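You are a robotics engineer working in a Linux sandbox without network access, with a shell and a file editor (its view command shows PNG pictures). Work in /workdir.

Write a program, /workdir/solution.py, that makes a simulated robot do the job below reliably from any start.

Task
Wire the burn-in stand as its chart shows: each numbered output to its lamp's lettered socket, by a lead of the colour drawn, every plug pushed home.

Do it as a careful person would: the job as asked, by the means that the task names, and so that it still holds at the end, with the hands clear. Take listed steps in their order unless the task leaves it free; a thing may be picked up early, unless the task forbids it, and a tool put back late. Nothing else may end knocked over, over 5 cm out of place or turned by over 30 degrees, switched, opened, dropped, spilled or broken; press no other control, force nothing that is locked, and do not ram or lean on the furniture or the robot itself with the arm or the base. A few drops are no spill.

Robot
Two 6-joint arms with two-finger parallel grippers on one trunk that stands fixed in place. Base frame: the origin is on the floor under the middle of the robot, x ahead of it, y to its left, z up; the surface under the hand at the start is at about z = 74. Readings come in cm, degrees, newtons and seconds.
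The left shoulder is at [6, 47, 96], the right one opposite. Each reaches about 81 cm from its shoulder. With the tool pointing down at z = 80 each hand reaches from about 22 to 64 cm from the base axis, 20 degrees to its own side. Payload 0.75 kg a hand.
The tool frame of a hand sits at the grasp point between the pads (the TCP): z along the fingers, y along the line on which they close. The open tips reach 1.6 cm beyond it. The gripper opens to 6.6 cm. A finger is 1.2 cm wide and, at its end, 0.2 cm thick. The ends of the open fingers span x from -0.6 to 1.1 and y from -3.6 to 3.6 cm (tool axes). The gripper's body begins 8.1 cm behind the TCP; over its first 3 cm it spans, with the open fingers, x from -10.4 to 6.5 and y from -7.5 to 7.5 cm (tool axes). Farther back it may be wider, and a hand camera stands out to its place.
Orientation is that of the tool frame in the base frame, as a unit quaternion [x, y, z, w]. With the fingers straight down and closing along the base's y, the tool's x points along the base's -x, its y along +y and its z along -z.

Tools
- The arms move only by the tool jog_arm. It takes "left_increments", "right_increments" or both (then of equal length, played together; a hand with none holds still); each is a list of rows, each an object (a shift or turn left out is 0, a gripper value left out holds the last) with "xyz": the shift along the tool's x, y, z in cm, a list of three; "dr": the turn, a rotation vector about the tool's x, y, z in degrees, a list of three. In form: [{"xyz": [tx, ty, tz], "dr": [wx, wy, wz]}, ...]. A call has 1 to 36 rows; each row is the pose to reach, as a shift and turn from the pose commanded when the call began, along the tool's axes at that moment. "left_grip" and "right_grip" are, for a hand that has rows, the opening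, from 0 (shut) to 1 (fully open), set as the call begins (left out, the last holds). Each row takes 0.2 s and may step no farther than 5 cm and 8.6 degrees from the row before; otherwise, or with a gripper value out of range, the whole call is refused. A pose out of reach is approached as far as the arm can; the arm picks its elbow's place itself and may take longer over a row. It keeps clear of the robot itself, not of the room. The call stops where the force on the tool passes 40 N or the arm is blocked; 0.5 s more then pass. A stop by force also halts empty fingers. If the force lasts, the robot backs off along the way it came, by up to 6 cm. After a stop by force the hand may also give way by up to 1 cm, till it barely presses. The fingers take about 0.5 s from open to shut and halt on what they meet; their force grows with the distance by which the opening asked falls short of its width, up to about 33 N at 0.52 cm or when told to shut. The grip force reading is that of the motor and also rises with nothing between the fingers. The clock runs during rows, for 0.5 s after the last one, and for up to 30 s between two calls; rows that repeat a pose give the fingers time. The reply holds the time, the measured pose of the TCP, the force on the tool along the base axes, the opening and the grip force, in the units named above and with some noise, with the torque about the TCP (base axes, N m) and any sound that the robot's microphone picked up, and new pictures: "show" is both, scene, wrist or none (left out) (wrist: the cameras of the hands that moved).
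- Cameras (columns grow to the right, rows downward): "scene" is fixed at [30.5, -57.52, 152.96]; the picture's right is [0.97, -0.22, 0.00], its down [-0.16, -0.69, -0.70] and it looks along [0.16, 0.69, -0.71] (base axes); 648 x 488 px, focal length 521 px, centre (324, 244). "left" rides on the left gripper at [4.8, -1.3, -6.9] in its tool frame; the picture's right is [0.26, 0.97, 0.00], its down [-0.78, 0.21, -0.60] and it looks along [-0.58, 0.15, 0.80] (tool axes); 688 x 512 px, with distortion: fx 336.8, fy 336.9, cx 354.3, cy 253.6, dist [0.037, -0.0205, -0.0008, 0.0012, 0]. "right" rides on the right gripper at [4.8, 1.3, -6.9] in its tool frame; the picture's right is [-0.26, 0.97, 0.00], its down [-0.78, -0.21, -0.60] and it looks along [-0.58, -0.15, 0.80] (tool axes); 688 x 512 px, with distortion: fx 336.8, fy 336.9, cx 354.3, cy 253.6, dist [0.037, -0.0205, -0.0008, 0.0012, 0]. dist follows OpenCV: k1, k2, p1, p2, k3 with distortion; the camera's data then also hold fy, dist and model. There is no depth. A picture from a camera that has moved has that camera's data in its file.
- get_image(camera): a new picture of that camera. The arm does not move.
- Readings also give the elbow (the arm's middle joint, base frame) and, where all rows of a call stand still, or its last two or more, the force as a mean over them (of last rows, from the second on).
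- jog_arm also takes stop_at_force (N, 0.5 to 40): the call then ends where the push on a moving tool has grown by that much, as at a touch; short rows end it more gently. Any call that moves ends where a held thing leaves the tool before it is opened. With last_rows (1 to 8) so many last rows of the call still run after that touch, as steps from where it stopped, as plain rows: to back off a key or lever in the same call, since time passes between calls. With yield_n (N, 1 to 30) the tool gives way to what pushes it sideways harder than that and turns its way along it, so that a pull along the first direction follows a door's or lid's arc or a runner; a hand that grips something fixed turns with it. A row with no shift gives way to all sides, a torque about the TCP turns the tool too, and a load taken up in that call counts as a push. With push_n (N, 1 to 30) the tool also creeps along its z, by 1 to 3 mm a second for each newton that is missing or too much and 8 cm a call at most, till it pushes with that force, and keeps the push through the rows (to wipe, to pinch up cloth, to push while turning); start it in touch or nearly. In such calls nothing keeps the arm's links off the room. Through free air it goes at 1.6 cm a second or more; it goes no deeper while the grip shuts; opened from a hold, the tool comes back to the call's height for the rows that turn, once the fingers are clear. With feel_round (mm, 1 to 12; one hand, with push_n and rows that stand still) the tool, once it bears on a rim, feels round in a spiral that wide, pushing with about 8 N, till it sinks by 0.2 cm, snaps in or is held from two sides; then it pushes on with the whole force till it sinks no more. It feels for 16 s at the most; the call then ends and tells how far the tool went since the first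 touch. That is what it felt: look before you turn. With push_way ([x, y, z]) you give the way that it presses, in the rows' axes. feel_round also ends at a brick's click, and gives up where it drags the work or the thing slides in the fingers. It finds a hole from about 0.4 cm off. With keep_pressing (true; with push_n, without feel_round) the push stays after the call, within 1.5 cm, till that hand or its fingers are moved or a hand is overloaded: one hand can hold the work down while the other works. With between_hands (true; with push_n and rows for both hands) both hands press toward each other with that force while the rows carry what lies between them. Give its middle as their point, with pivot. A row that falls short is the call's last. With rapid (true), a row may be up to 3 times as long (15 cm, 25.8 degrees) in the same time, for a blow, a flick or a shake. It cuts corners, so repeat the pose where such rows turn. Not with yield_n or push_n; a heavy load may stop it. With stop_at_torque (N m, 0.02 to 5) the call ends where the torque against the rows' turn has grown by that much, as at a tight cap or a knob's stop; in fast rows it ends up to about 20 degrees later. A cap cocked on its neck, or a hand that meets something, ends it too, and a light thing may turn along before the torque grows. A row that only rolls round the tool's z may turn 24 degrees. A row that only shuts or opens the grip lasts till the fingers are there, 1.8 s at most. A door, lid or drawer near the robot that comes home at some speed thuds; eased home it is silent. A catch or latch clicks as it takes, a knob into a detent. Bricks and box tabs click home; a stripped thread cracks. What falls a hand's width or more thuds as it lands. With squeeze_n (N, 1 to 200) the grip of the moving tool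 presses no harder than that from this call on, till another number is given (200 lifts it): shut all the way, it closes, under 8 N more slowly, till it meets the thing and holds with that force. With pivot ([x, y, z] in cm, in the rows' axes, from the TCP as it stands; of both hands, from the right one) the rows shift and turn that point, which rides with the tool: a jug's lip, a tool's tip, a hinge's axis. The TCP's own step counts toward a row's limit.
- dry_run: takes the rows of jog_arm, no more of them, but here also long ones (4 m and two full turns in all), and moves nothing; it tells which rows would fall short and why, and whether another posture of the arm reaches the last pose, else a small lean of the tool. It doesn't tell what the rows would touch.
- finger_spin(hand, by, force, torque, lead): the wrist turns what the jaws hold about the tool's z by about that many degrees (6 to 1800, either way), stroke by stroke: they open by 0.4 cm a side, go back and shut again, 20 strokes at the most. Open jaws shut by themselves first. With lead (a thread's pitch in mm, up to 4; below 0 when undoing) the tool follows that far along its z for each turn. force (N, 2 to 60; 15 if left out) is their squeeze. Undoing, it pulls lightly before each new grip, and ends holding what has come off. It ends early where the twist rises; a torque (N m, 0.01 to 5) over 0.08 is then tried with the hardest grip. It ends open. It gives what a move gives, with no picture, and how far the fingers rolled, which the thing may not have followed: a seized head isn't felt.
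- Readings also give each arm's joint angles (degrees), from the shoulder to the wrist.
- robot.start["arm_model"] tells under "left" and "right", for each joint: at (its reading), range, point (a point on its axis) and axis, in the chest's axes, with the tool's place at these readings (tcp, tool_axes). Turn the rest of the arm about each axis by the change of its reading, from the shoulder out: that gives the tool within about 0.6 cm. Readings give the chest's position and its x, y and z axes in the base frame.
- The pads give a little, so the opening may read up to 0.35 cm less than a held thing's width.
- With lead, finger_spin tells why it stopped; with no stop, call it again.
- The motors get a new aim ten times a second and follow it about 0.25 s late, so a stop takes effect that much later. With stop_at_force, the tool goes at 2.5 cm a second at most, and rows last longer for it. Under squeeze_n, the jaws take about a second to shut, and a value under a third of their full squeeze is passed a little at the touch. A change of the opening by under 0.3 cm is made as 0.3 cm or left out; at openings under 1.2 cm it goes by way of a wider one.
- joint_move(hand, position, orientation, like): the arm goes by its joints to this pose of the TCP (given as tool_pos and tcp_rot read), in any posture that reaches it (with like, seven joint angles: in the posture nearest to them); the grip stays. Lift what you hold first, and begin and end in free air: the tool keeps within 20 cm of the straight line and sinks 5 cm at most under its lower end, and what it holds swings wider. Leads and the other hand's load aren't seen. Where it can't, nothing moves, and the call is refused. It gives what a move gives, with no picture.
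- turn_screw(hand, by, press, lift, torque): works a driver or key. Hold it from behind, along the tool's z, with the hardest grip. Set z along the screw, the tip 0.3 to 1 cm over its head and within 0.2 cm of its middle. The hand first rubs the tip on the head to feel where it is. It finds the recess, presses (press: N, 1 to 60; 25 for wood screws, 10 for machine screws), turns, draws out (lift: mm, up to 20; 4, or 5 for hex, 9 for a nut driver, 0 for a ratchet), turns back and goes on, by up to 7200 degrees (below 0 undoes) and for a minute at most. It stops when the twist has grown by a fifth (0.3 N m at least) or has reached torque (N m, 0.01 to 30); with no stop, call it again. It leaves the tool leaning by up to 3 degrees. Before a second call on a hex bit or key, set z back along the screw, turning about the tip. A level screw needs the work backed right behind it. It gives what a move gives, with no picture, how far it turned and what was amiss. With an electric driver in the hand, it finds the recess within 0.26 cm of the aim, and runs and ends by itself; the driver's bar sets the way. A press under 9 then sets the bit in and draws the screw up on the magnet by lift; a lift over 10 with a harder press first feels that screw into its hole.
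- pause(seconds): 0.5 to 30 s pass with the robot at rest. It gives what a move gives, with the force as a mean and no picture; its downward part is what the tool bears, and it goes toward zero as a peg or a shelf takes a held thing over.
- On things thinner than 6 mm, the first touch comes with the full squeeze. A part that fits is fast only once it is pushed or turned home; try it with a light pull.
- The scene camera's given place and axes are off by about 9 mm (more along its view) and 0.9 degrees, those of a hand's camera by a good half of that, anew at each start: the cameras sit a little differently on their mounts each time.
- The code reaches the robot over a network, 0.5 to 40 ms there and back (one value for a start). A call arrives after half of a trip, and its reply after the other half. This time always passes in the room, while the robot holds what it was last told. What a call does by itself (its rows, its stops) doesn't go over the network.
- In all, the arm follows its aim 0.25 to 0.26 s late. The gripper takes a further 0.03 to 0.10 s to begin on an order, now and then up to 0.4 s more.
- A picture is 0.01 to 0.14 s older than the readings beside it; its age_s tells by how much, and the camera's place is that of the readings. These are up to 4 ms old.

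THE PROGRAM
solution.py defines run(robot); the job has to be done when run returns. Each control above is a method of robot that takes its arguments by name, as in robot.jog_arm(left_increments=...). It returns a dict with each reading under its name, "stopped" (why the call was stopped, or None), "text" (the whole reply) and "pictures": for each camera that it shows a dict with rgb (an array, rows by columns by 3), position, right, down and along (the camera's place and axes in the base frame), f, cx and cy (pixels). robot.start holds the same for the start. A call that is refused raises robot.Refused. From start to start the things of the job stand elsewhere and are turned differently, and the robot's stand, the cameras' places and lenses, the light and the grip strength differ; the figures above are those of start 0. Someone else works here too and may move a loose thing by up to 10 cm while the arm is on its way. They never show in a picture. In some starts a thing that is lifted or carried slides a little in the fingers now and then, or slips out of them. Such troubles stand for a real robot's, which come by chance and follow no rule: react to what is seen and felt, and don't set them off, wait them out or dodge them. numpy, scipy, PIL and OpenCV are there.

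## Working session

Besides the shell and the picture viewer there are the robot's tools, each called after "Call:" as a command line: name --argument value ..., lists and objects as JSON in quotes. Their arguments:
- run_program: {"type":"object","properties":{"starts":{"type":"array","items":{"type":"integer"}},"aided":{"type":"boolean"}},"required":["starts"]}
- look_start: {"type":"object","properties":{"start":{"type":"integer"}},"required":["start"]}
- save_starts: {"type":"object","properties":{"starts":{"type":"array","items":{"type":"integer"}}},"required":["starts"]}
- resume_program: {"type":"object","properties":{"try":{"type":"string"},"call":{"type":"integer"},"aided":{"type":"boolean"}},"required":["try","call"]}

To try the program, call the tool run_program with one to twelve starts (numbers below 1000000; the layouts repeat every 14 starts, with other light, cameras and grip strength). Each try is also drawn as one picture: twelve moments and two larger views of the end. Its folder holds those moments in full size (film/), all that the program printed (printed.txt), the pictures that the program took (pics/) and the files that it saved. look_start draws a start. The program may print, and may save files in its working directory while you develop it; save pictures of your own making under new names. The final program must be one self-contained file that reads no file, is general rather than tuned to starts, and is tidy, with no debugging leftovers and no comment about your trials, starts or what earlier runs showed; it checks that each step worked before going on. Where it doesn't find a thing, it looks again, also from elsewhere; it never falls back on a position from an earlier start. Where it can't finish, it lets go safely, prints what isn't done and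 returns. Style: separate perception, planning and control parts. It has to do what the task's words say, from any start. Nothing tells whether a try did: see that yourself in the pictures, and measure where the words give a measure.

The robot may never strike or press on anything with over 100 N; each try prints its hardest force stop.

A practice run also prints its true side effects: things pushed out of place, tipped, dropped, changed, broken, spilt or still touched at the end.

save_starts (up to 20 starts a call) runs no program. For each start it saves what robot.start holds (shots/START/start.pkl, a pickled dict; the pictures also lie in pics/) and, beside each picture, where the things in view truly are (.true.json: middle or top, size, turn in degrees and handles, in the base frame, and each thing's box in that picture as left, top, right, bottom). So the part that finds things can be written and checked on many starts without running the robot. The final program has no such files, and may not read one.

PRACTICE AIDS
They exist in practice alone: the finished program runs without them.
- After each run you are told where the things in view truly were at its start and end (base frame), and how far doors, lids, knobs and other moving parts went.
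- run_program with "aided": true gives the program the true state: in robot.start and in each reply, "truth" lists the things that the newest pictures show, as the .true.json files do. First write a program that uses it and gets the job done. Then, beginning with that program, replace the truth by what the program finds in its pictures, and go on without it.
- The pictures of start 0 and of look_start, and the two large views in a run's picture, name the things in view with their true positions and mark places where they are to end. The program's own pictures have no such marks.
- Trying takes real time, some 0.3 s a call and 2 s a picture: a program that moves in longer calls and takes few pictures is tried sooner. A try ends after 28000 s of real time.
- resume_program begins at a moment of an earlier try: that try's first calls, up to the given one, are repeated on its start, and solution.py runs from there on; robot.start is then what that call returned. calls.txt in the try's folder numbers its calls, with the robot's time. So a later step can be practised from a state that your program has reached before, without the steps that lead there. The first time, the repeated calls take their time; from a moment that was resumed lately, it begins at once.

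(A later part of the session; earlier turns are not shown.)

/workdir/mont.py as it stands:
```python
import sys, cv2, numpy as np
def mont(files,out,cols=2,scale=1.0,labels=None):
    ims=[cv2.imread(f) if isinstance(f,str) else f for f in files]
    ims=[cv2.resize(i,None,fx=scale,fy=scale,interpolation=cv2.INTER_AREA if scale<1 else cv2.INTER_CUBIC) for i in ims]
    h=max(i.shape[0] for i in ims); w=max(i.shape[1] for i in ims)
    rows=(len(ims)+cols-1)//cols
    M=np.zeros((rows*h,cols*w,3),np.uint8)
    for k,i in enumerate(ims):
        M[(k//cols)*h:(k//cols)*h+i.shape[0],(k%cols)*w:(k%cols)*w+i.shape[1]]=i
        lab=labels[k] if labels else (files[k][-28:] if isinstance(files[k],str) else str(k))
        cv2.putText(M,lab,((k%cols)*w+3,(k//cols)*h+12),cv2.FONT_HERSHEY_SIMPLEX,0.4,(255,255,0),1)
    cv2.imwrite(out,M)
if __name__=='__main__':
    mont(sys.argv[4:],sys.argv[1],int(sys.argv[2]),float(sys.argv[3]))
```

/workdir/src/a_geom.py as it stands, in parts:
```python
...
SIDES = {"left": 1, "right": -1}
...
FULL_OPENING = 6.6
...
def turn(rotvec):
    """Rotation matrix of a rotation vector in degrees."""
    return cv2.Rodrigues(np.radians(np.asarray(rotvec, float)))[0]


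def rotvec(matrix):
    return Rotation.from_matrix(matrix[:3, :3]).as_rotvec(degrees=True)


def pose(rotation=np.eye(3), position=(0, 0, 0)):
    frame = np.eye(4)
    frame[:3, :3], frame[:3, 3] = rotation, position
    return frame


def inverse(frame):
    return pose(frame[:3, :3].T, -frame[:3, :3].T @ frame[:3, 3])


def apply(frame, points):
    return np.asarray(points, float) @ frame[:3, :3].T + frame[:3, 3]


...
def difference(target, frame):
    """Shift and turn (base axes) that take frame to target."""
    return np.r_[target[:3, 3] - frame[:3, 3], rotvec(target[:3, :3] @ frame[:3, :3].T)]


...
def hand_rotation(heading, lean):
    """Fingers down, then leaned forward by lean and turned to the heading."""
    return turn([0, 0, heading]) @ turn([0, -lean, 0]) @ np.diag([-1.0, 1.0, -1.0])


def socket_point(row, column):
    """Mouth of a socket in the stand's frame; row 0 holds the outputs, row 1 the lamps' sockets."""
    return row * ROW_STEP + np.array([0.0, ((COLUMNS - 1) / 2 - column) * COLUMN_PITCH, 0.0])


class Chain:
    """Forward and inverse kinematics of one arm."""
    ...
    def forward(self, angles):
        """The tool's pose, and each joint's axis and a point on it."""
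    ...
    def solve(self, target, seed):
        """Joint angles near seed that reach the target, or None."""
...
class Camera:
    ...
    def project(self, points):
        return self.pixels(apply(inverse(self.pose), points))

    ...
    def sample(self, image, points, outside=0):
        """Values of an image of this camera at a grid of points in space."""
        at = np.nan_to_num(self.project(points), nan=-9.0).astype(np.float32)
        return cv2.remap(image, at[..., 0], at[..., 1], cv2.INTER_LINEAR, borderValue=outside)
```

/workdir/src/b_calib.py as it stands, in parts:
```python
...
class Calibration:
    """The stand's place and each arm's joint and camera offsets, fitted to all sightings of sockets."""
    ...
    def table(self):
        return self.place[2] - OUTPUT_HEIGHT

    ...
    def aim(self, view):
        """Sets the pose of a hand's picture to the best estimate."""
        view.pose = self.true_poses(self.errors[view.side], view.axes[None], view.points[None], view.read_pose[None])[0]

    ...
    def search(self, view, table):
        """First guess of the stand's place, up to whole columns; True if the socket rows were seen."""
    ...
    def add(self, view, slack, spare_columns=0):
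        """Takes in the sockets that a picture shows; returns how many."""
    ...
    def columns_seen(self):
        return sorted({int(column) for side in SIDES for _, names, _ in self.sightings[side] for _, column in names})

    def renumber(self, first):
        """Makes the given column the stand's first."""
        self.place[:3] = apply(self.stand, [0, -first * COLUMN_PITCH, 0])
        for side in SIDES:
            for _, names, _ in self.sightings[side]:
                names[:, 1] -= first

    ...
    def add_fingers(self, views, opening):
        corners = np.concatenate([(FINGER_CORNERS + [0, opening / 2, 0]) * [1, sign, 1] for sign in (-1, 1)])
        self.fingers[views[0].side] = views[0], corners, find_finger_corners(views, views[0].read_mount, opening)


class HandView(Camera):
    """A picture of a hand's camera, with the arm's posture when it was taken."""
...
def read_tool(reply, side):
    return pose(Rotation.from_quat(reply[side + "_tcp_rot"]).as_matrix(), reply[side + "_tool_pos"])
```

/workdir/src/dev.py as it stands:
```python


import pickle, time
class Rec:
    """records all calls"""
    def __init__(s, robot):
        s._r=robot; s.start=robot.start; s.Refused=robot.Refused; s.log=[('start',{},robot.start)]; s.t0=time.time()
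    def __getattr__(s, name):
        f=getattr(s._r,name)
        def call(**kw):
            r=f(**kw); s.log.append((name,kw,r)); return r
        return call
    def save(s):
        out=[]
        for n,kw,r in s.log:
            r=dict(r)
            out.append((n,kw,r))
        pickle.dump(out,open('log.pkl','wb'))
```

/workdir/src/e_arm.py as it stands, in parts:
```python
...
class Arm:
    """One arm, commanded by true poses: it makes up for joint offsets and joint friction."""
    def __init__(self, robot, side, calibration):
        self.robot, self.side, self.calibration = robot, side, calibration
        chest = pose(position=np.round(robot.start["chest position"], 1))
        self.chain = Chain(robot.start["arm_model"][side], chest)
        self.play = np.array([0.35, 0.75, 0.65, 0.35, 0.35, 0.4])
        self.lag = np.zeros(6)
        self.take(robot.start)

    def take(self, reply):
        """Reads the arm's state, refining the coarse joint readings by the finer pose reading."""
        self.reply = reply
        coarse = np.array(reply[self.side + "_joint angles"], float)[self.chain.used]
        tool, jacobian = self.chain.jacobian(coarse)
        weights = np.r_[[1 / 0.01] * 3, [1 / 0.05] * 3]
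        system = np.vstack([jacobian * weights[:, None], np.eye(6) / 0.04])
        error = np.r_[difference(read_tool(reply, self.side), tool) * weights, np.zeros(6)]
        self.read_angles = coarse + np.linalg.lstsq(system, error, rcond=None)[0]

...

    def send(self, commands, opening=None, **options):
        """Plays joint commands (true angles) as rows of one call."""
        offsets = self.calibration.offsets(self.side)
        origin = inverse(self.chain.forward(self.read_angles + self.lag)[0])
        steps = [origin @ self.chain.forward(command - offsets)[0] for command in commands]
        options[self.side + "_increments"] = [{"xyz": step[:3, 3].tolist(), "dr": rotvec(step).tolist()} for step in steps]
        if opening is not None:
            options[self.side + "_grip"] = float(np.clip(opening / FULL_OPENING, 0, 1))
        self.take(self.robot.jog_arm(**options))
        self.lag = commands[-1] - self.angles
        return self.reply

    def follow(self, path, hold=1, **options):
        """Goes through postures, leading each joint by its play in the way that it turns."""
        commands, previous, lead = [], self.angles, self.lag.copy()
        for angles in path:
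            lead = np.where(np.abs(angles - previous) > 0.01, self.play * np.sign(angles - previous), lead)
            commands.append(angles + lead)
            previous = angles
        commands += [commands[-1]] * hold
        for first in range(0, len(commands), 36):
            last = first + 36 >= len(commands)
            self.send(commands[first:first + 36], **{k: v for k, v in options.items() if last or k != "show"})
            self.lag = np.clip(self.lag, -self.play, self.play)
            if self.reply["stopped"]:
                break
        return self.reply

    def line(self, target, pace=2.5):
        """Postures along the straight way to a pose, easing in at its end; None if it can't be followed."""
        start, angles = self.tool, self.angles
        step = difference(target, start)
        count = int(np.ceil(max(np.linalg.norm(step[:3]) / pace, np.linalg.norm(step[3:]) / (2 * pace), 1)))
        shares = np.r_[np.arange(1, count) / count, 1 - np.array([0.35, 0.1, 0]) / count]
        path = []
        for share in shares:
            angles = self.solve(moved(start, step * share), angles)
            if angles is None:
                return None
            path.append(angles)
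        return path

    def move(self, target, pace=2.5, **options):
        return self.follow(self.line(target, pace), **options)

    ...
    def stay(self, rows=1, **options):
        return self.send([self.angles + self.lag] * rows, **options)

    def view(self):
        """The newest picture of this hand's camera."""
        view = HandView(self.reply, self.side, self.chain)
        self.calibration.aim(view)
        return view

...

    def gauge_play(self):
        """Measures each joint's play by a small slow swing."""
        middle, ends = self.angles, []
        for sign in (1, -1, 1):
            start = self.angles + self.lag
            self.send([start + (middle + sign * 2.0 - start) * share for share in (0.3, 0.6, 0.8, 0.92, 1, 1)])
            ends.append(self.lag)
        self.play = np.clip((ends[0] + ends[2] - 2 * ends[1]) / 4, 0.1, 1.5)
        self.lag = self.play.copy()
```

View /workdir/tmp/m1.png

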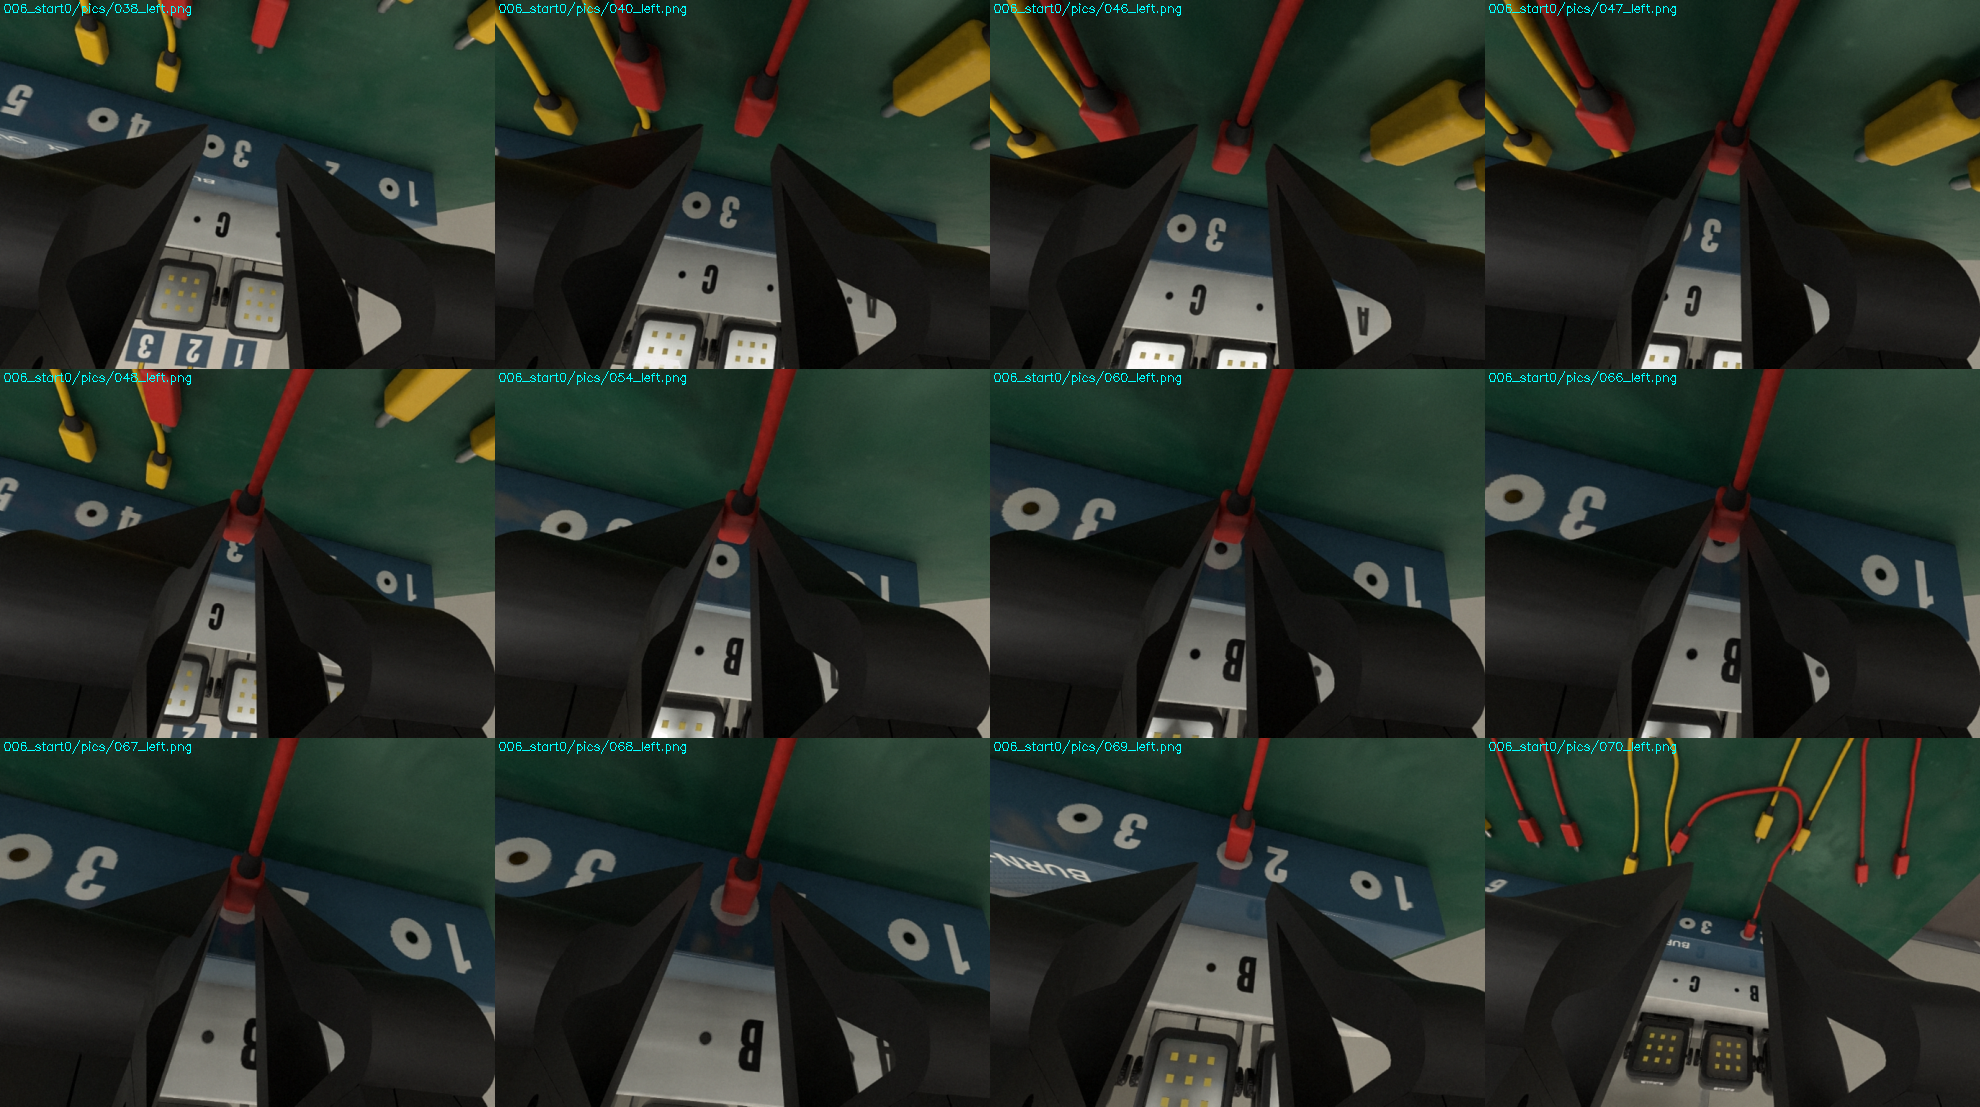

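```bash
cd /workdir; cat > lib.py <<'E'
import sys,pickle,time,glob
for f in sorted(glob.glob('/workdir/src/[a-z]_*.py')): exec(compile(open(f).read(),f,'exec'))
from mont import mont
np.set_printoptions(precision=2,suppress=True,linewidth=190)
def load(run):
    log=pickle.load(open(f'/workdir/runs/{run}/log.pkl','rb'))
    st=log[0][2]
    ch={s:Chain(st['arm_model'][s],pose(np.eye(3),[0,0,96])) for s in SIDES}
    V=[]
    for i,(n,kw,r) in enumerate(log):
        for s in SIDES:
            if s in r.get('pictures',{}) and n!='get_image':
                v=HandView(r,s,ch[s]); v.call=i; v.reply=r; V.append(v)
    return log,ch,V
E
cat > an10.py <<'E'
exec(open('lib.py').read())
log,ch,V=load('006_start0')
C=Calibration(); C.place=np.array([51.05,6.11,76.71,-.32]); C.errors={'left': np.array([-0.53, -0.02,  0.11,  2.61, -2.39,  2.21,  0.55,  0.01, -0.1 , -0.15,  0.41, -0.19,  0.03,  0.11,  0.06]), 'right': np.array([-1.14,  0.28,  0.01,  2.81, -1.04, -6.66,  0.07,  0.25, -0.09, -0.1 , -0.47,  0.7 , -0.02, -0.01, -0.1 ])}
for v in V:
    n=C.add(v,3)
    if n:
        e=v.project(apply(C.stand,[socket_point(*k) for k in C.sightings[v.side][-1][1]]))-C.sightings[v.side][-1][2]
        print(v.call,v.side,n,e.mean(0))
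for s in SIDES: C.add_fingers([v for v in V if v.side==s][1:8],6.59)
C.solve(); print(C.place,C.errors)
ims=[]
for v in V:
    C.aim(v)
    if v.side=='left' and v.call in (0,8,24,25,54):
        xx,yy=np.meshgrid(np.arange(30,49,1/40),np.arange(33,9,-1/40))
        im=v.sample(v.rgb,np.stack([xx,yy,0*xx+C.table+.65+.0],-1))[:,:,::-1].copy()
        im[::40,::40]=255
        for t in log[0][2]['truth']:
            if 'plug' in t['name']: cv2.circle(im,(int((t['centre'][0]-30)*40),int((33-t['centre'][1])*40)),3,(255,255,0),-1)
        ims.append(im)
mont(ims,'tmp/m1.png',3,0.8)
side='left'
Cm=None
for i,(n,kw,r) in enumerate(log):
    q=np.array(r[side+'_joint angles'])[ch[side].used]
    if Cm is None: Cm=read_tool(r,side); qp=q; cp=q; continue
    if side+'_increments' not in kw: continue
    l=kw[side+'_increments'][-1]; Cm=Cm@pose(turn(l['dr']),l['xyz']); c=ch[side].solve(Cm,q)
    if 9<i<44: print(i,len(kw[side+'_increments']),'dcmd',c-cp,'dq',q-qp,'e',c-q)
    qp=q;cp=c
E
python3 an10.py
```

```text
0 right 3 [-0.35 -0.47]
3 left 9 [0.17 0.05]
4 left 6 [0.06 0.12]
5 left 8 [0.14 0.03]
6 left 6 [ 0.06 -0.09]
7 left 7 [ 0.09 -0.09]
8 left 5 [ 0.1  -0.16]
15 right 8 [ 0.04 -0.27]
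16 right 3 [0.36 0.02]
17 right 8 [ 0.01 -0.22]
18 right 5 [0.09 0.  ]
19 right 5 [0.02 0.21]
20 right 6 [-0.1   0.03]
27 left 4 [0.05 0.06]
28 left 4 [-0.5   0.16]
33 left 3 [-0.5   0.05]
40 left 3 [ 1.79 -0.18]
45 left 4 [ 1.95 -0.64]
50 left 4 [ 2.2  -0.64]
51 left 3 [ 1.64 -2.33]
52 left 3 [ 1.62 -2.63]
53 left 3 [ 1.04 -0.04]
54 left 3 [-0.47  0.41]
[51.09  6.03 76.81 -0.37] {'left': array([-0.46,  0.16, -0.26,  2.63, -2.19,  2.13,  0.64, -0.05, -0.11, -0.32,  0.34, -0.22,  0.08,  0.18,  0.07]), 'right': array([-1.16,  0.29, -0.04,  2.81, -0.98, -6.61,  0.03,  0.35, -0.12, -0.05, -0.46,  0.7 , -0.07, -0.06, -0.17])}
10 10 dcmd [-17.42  24.1  -11.09  26.81 -17.71 -23.47] dq [-16.7  23.3 -10.4  26.3 -17.4 -22.4] e [-0.53  0.11 -0.23  0.28 -0.63 -0.65]
11 6 dcmd [2.35 1.58 2.19 1.58 2.37 2.44] dq [1.5 1.3 1.6 1.7 1.9 1.6] e [ 0.32  0.39  0.36  0.16 -0.17  0.18]
12 6 dcmd [-4.   -3.99 -4.02 -3.88 -4.04 -4.06] dq [-3.5 -2.9 -3.  -3.5 -4.1 -3.9] e [-0.18 -0.7  -0.66 -0.21 -0.11  0.03]
13 6 dcmd [4.   3.99 4.02 3.88 4.04 4.06] dq [3.6 2.9 3.1 3.1 4.1 4.3] e [ 0.22  0.39  0.26  0.56 -0.17 -0.22]
14 13 dcmd [-10.39 -43.63   8.43  20.79  28.78 -32.15] dq [-10.  -43.4   9.7  21.4  28.3 -32.2] e [-0.17  0.16 -1.01 -0.05  0.31 -0.17]
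27 14 dcmd [ 10.83  48.29  -0.84 -49.73 -41.    61.09] dq [ 10.3  48.1  -1.5 -49.4 -40.6  60.4] e [ 0.36  0.36 -0.35 -0.38 -0.09  0.52]
28 6 dcmd [  0.33   9.61   0.12 -17.86  -3.07  20.5 ] dq [  0.2   9.4  -0.2 -16.7  -3.   19.1] e [ 0.49  0.57 -0.03 -1.54 -0.16  1.93]
29 7 dcmd [ 0.07  2.96  0.54 -6.13 -0.38  6.9 ] dq [ 0.3  3.1  0.  -6.5 -0.5  7.4] e [ 0.26  0.43  0.52 -1.17 -0.05  1.42]
30 3 dcmd [-0.49 -1.08  0.6   0.69  0.19 -0.39] dq [ 0.   0.   0.6 -0.3  0.2  0.5] e [-0.23 -0.65  0.52 -0.18 -0.06  0.53]
31 3 dcmd [-0.23 -0.22  0.09  0.59 -0.2  -0.93] dq [-0.1  0.   0.   0.7  0.  -0.7] e [-0.36 -0.87  0.61 -0.29 -0.26  0.31]
32 3 dcmd [-0.12 -0.2   0.01 -0.71 -0.09 -0.23] dq [-0.1 -0.2  0.1 -0.2  0.  -0.6] e [-0.38 -0.87  0.52 -0.81 -0.36  0.67]
33 1 dcmd [-0.  0. -0. -0. -0. -0.] dq [0. 0. 0. 0. 0. 0.] e [-0.38 -0.87  0.52 -0.81 -0.36  0.67]
34 4 dcmd [ 0.  0. -0.  0. -0. -0.] dq [-0.2 -0.2  0.   0.6 -0.4 -0.7] e [-0.18 -0.67  0.52 -1.41  0.04  1.37]
35 5 dcmd [  0.45  -8.79  -0.48  16.88   1.88 -17.95] dq [  0.1  -8.4   0.2  15.    1.9 -15.8] e [ 0.17 -1.07 -0.16  0.47  0.02 -0.78]
36 8 dcmd [-16.31   5.22   1.29 -23.5   -9.47   9.4 ] dq [-15.8   3.7   1.4 -21.6  -9.8   7.1] e [-0.33  0.46 -0.28 -1.43  0.35  1.52]
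37 3 dcmd [-0.03  0.43  0.92 -1.4   0.63  2.43] dq [ 0.   0.5  0.2 -2.   0.8  3.2] e [-0.36  0.38  0.44 -0.83  0.18  0.75]
38 3 dcmd [-0.02 -1.09  0.03  0.68 -0.21 -0.72] dq [ 0.   0.   0.   1.3  0.  -0.8] e [-0.38 -0.7   0.47 -1.46 -0.02  0.82]
39 3 dcmd [ 0.   -0.05  0.01 -0.78 -0.14  0.19] dq [ 0.   0.   0.  -0.7 -0.4  0. ] e [-0.37 -0.75  0.48 -1.54  0.24  1.02]
40 1 dcmd [ 0.  0. -0.  0.  0. -0.] dq [ 0.  -0.1  0.   0.   0.   0. ] e [-0.37 -0.65  0.48 -1.54  0.24  1.02]
41 8 dcmd [-2.31  3.19 -5.73  6.7  -1.2  -8.68] dq [-2.4  2.  -4.9  6.1 -1.3 -8.5] e [-0.28  0.54 -0.35 -0.94  0.34  0.84]
42 3 dcmd [ 0.48  0.17  0.93 -0.69  0.41  0.18] dq [ 0.   0.3  0.2 -1.3  0.3  0.8] e [ 0.2   0.41  0.37 -0.33  0.45  0.22]
43 3 dcmd [ 0.1  -1.09 -0.92  1.18  0.06 -0.7 ] dq [ 0.2  0.  -0.3  1.7  0.3 -1.3] e [ 0.1  -0.68 -0.25 -0.85  0.22  0.82]
```

View /workdir/tmp/m1.png

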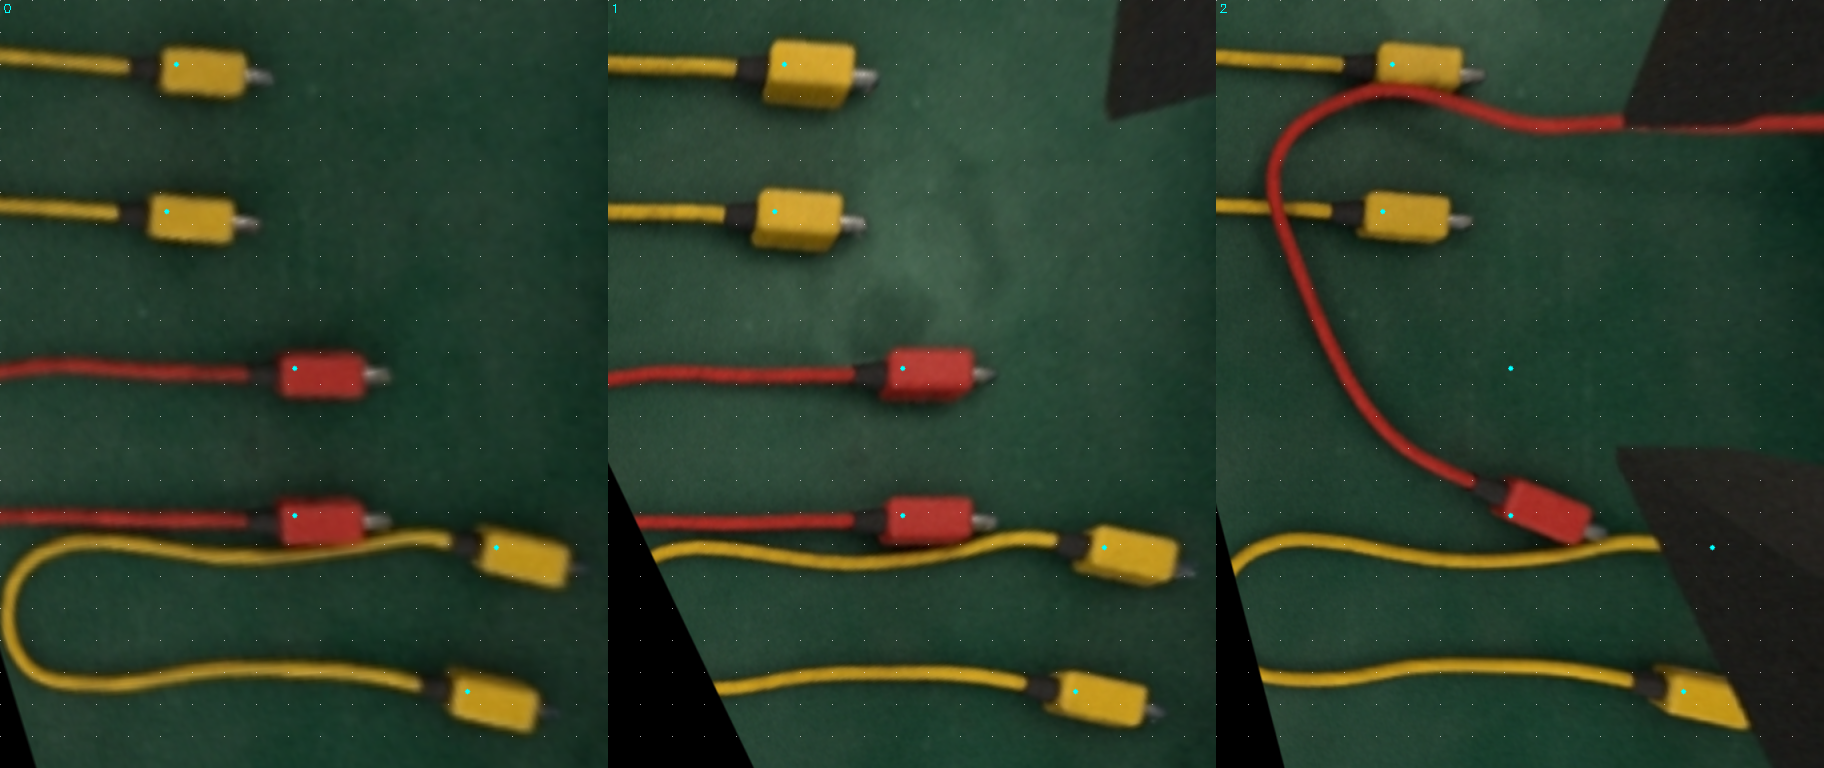

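```bash
cd /workdir
python3 - <<'E'
s=open('src/e_arm.py').read()
a=s.index("        self.play = np.array"); b=s.index("    def take(")
s=s[:a]+'''        self.play = np.array([0.28, 0.58, 0.43, 0.25, 0.15, 0.15])
        self.droop = np.zeros(6)
        self.take(robot.start)
        self.command = self.read_angles.copy()

'''+s[b:]
a=s.index("    def send("); b=s.index("    def line(")
s=s[:a]+'''    def send(self, commands, opening=None, **options):
        """Plays joint commands, given as the motors read them, as the rows of one call."""
        origin = inverse(self.chain.forward(self.command)[0])
        steps = [origin @ self.chain.forward(command)[0] for command in commands]
        options[self.side + "_increments"] = [{"xyz": step[:3, 3].tolist(), "dr": rotvec(step).tolist()} for step in steps]
        if opening is not None:
            options[self.side + "_grip"] = float(np.clip(opening / FULL_OPENING, 0, 1))
        self.take(self.robot.jog_arm(**options))
        self.command = self.read_angles.copy() if self.reply["stopped"] else np.array(commands[-1])
        return self.reply

    def follow(self, path, hold=1, **options):
        """Goes through postures, leading each joint by its play in the way that it turns."""
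        offsets = self.calibration.offsets(self.side)
        commands, previous, way = [], self.angles, np.zeros(6)
        lead = self.command - self.read_angles
        for angles in path:
            way = np.where(np.abs(angles - previous) > 0.01, np.sign(angles - previous), way)
            commands.append(angles - offsets + np.where(way != 0, self.droop + way * self.play, lead))
            previous = angles
        commands += [commands[-1]] * hold
        before = self.read_angles
        for first in range(0, len(commands), 36):
            last = first + 36 >= len(commands)
            if self.send(commands[first:first + 36], **{k: v for k, v in options.items() if last or k != "show"})["stopped"]:
                return self.reply
        lead = self.command - self.read_angles
        turned = way * (self.read_angles - before) > 0.08
        self.droop = np.where(turned, lead - way * self.play, np.clip(self.droop, lead - self.play, lead + self.play))
        return self.reply

'''+s[b:]
s=s.replace("return self.send([self.angles + self.lag] * rows, **options)","return self.send([self.command] * rows, **options)")
a=s.index("    def gauge_play")
s=s[:a].rstrip()+'\n'
open('src/e_arm.py','w').write(s)
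E
cat > exp5.py <<'E'

np.set_printoptions(precision=2,suppress=True,linewidth=170)
def note(*a):
    print(*a,file=NOTES,flush=True)
def survey(robot):
    global NOTES
    NOTES=open('notes.txt','w')
    C=Calibration(); arms={s:Arm(robot,s,C) for s in SIDES}
    for s,sg in SIDES.items():
        arms[s].move(pose(hand_rotation(0,20),[30,32*sg,104]),opening=6.6)
    for s,sg in SIDES.items():
        A=arms[s]; views=[]
        for x,y,z,h,l,r in [(34,14,96,0,30,0),(38,26,92,15,25,0),(40,8,88,-20,35,0),(40,18,86,10,40,0),(40,22,82,-25,25,0),(38,10,94,10,10,0),(46,14,88,0,35,0)]:
            A.move(pose(hand_rotation(h*sg,l),[x,y*sg,z]),show='wrist')
            v=A.view(); views.append(v)
            if C.place is None: C.search(v,74)
            if C.place is not None:
                n=C.add(v,10 if len(C.sightings[s])<3 else 4,6); note(s,n)
                if n: C.solve()
        A.move(pose(hand_rotation(0,55),[34,14*sg,100]),show='wrist'); views.append(A.view())
        C.add_fingers(views,A.opening); C.solve()
        A.move(pose(hand_rotation(0,0),[32,14*sg,96]))
        for k,y in enumerate((4,14,24,34,44)):
            T=pose(hand_rotation(0,-20),[31+5*(k%2),y*sg,94])
            A.move(T,show='wrist'); note(difference(T,A.tool),A.angles)
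        A.move(pose(hand_rotation(0,0),[30,40*sg,104]))
    note(C.columns_seen()); C.renumber(C.columns_seen()[0]); C.solve(); note(C.place,C.errors)
    pickle.dump((C.place,C.errors),open('cal.pkl','wb'))
    return C,arms
def run(robot):
    robot=Rec(robot)
    try: exp(robot)
    finally: robot.save()
def exp(robot):
    C,arms=survey(robot)
    L,R=arms['left'],arms['right']
    L.move(pose(hand_rotation(0,35),[40,14,96]),opening=1.3)
    R.move(pose(hand_rotation(30,30),[30,-16,100])); R.move(pose(hand_rotation(80,55),[30,-10,100]),show='wrist')
    R.move(pose(hand_rotation(80,40),[30,-10,104]),show='wrist')
E
cat src/a_geom.py src/b_calib.py src/e_arm.py src/dev.py exp5.py > solution.py
```

```text
(no output)
```

Call:
run_program --starts '[2,3,6,11]' --aided true

```text
start 2: the program ran to its end; ended at 95 s after 36 calls; force stops 0; side effects: none; picture: runs/007_start2/film.png
truly, at the start (base frame, cm): red lead middle [27.9, 20.6, 74.6]; red plug middle [37.5, 20.4, 74.8], turned -103.0 degrees; red plug middle [36.0, 15.8, 74.6], turned -107.0 degrees; yellow lead middle [34.3, 26.0, 74.4]; yellow plug middle [42.5, 31.1, 74.6], turned -70.0 degrees; yellow plug middle [43.6, 26.6, 74.6], turned -72.0 degrees; yellow lead middle [32.7, -21.8, 74.3]; yellow plug middle [40.7, -16.9, 74.6], turned -73.0 degrees; yellow plug middle [42.3, -21.2, 74.6], turned -77.0 degrees; red lead middle [27.8, 34.3, 74.3]; red plug middle [35.1, 40.3, 74.6], turned -65.0 degrees; red plug middle [37.1, 36.2, 74.6], turned -65.0 degrees; yellow lead middle [36.2, 20.3, 74.4]; yellow plug middle [45.4, 21.4, 74.7], turned -99.0 degrees; yellow plug middle [45.4, 16.8, 74.6], turned -98.0 degrees; red lead middle [36.3, 12.0, 74.3]
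truly, at the end (base frame, cm): red lead middle [27.9, 20.6, 74.6]; red plug middle [37.5, 20.4, 74.8], turned -103.0 degrees; red plug middle [36.0, 15.8, 74.6], turned -107.0 degrees; yellow lead middle [34.3, 26.0, 74.4]; yellow plug middle [42.5, 31.1, 74.6], turned -70.0 degrees; yellow plug middle [43.6, 26.6, 74.6], turned -72.0 degrees; yellow plug middle [40.7, -16.9, 74.6], turned -73.0 degrees; yellow plug middle [42.3, -21.2, 74.6], turned -77.0 degrees; red lead middle [27.8, 34.3, 74.3]; red plug middle [35.1, 40.3, 74.6], turned -65.0 degrees; red plug middle [37.1, 36.2, 74.6], turned -65.0 degrees; yellow lead middle [36.2, 20.3, 74.4]; yellow plug middle [45.4, 21.4, 74.7], turned -99.0 degrees; yellow plug middle [45.4, 16.8, 74.6], turned -98.0 degrees; red lead middle [36.3, 12.0, 74.3]; red plug middle [46.0, 12.8, 74.6], turned -103.0 degrees

start 3: the program ran to its end; ended at 95 s after 36 calls; force stops 0; side effects: none; picture: runs/007_start3/film.png
truly, at the start (base frame, cm): red lead middle [33.3, 16.0, 74.4]; red plug middle [40.4, 22.3, 74.6], turned -63.0 degrees; red plug middle [42.6, 18.3, 74.6], turned -62.0 degrees; yellow lead middle [29.1, 33.6, 74.3]; yellow plug middle [38.3, 31.4, 74.6], turned -117.0 degrees; yellow plug middle [36.2, 27.3, 74.6], turned -117.0 degrees; yellow lead middle [30.5, -16.2, 74.5]; yellow plug middle [40.0, -15.9, 74.6], turned -104.0 degrees; yellow plug middle [38.8, -21.2, 74.8], turned -109.0 degrees; red lead middle [26.6, 42.1, 74.3]; red plug middle [36.2, 41.8, 74.6], turned -106.0 degrees; red plug middle [34.9, 37.4, 74.6], turned -106.0 degrees; yellow lead middle [33.1, 11.9, 74.4]; yellow plug middle [42.3, 13.7, 74.7], turned -94.0 degrees; yellow plug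 middle [42.3, 9.1, 74.6], turned -93.0 degrees; red lead middle [27.5, -0.9, 74.5]
truly, at the end (base frame, cm): red lead middle [33.3, 16.0, 74.4]; red plug middle [40.4, 22.3, 74.6], turned -63.0 degrees; red plug middle [42.6, 18.3, 74.6], turned -62.0 degrees; yellow lead middle [29.1, 33.6, 74.3]; yellow plug middle [38.3, 31.4, 74.6], turned -117.0 degrees; yellow plug middle [36.2, 27.3, 74.6], turned -117.0 degrees; yellow lead middle [30.5, -16.2, 74.5]; yellow plug middle [40.0, -15.9, 74.6], turned -104.0 degrees; yellow plug middle [38.8, -21.2, 74.8], turned -109.0 degrees; red lead middle [26.6, 42.1, 74.3]; red plug middle [36.2, 41.8, 74.6], turned -106.0 degrees; red plug middle [34.9, 37.4, 74.6], turned -106.0 degrees; yellow lead middle [33.1, 11.9, 74.4]; yellow plug middle [42.3, 13.7, 74.7], turned -94.0 degrees; yellow plug middle [42.3, 9.1, 74.6], turned -93.0 degrees; red lead middle [27.5, -0.9, 74.5]

start 6: the program ran to its end; ended at 94 s after 36 calls; force stops 0; side effects: none; picture: runs/007_start6/film.png
truly, at the start (base frame, cm): red lead middle [30.0, 10.2, 74.3]; red plug middle [39.2, 8.0, 74.6], turned -119.0 degrees; red plug middle [37.1, 3.9, 74.6], turned -118.0 degrees; yellow lead middle [27.3, 16.1, 74.4]; yellow plug middle [36.9, 16.7, 74.6], turned -98.0 degrees; yellow plug middle [36.0, 12.2, 74.7], turned -101.0 degrees; yellow lead middle [34.9, -34.7, 74.4]; yellow plug middle [44.9, -31.9, 74.6], turned -86.0 degrees; yellow plug middle [43.3, -36.5, 74.6], turned -81.0 degrees; red lead middle [36.3, 24.8, 74.3]; red plug middle [42.2, 32.3, 74.6], turned -53.0 degrees; red plug middle [45.0, 28.6, 74.6], turned -53.0 degrees; yellow lead middle [34.5, 1.7, 74.3]; yellow plug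 middle [44.1, -0.1, 74.6], turned -121.0 degrees; yellow plug middle [41.7, -4.1, 74.6], turned -121.0 degrees; red lead middle [35.7, -18.7, 74.4]
truly, at the end (base frame, cm): red lead middle [30.0, 10.2, 74.3]; red plug middle [39.2, 8.0, 74.6], turned -119.0 degrees; red plug middle [37.1, 3.9, 74.6], turned -118.0 degrees; yellow lead middle [27.3, 16.1, 74.4]; yellow plug middle [36.9, 16.7, 74.6], turned -98.0 degrees; yellow plug middle [36.0, 12.2, 74.7], turned -101.0 degrees; yellow lead middle [34.9, -34.7, 74.4]; yellow plug middle [44.9, -31.9, 74.6], turned -86.0 degrees; yellow plug middle [43.3, -36.5, 74.6], turned -81.0 degrees; red lead middle [36.3, 24.8, 74.3]; red plug middle [42.2, 32.3, 74.6], turned -53.0 degrees; red plug middle [45.0, 28.6, 74.6], turned -53.0 degrees; yellow lead middle [34.5, 1.7, 74.3]; yellow plug middle [44.1, -0.1, 74.6], turned -121.0 degrees; yellow plug middle [41.7, -4.1, 74.6], turned -121.0 degrees; red lead middle [35.7, -18.7, 74.4]

start 11: the program ran to its end; ended at 94 s after 36 calls; force stops 0; side effects: none; picture: runs/007_start11/film.png
truly, at the start (base frame, cm): red lead middle [32.1, -0.3, 74.3]; red plug middle [41.4, 1.7, 74.6], turned -92.0 degrees; red plug middle [41.2, -2.9, 74.6], turned -92.0 degrees; yellow lead middle [36.1, 14.3, 74.3]; yellow plug middle [45.6, 12.8, 74.6], turned -116.0 degrees; yellow plug middle [43.6, 8.7, 74.6], turned -116.0 degrees; yellow lead middle [27.7, -43.3, 74.3]; yellow plug middle [34.2, -36.4, 74.6], turned -58.0 degrees; yellow plug middle [36.7, -40.3, 74.6], turned -58.0 degrees; red lead middle [28.4, 23.4, 74.3]; red plug middle [37.8, 22.4, 74.6], turned -110.0 degrees; red plug middle [36.3, 18.1, 74.6], turned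 -110.0 degrees; yellow lead middle [34.3, -6.6, 74.3]; yellow plug middle [43.9, -7.0, 74.6], turned -106.0 degrees; yellow plug middle [42.6, -11.4, 74.6], turned -106.0 degrees; red lead middle [30.1, -16.2, 74.3]
truly, at the end (base frame, cm): red lead middle [32.1, -0.3, 74.3]; red plug middle [41.4, 1.7, 74.6], turned -92.0 degrees; red plug middle [41.2, -2.9, 74.6], turned -92.0 degrees; yellow lead middle [36.1, 14.3, 74.3]; yellow plug middle [45.6, 12.8, 74.6], turned -116.0 degrees; yellow plug middle [43.6, 8.7, 74.6], turned -116.0 degrees; yellow lead middle [27.7, -43.3, 74.3]; yellow plug middle [36.7, -40.3, 74.6], turned -58.0 degrees; red lead middle [28.4, 23.4, 74.3]; red plug middle [37.8, 22.4, 74.6], turned -110.0 degrees; red plug middle [36.3, 18.1, 74.6], turned -110.0 degrees; yellow lead middle [34.3, -6.6, 74.3]; red lead middle [30.1, -16.2, 74.3]; red plug middle [37.5, -22.2, 74.6], turned -115.0 degrees; red lead middle [34.6, -50.0, 74.3]; red plug middle [44.1, -51.2, 74.6], turned -111.0 degrees
```

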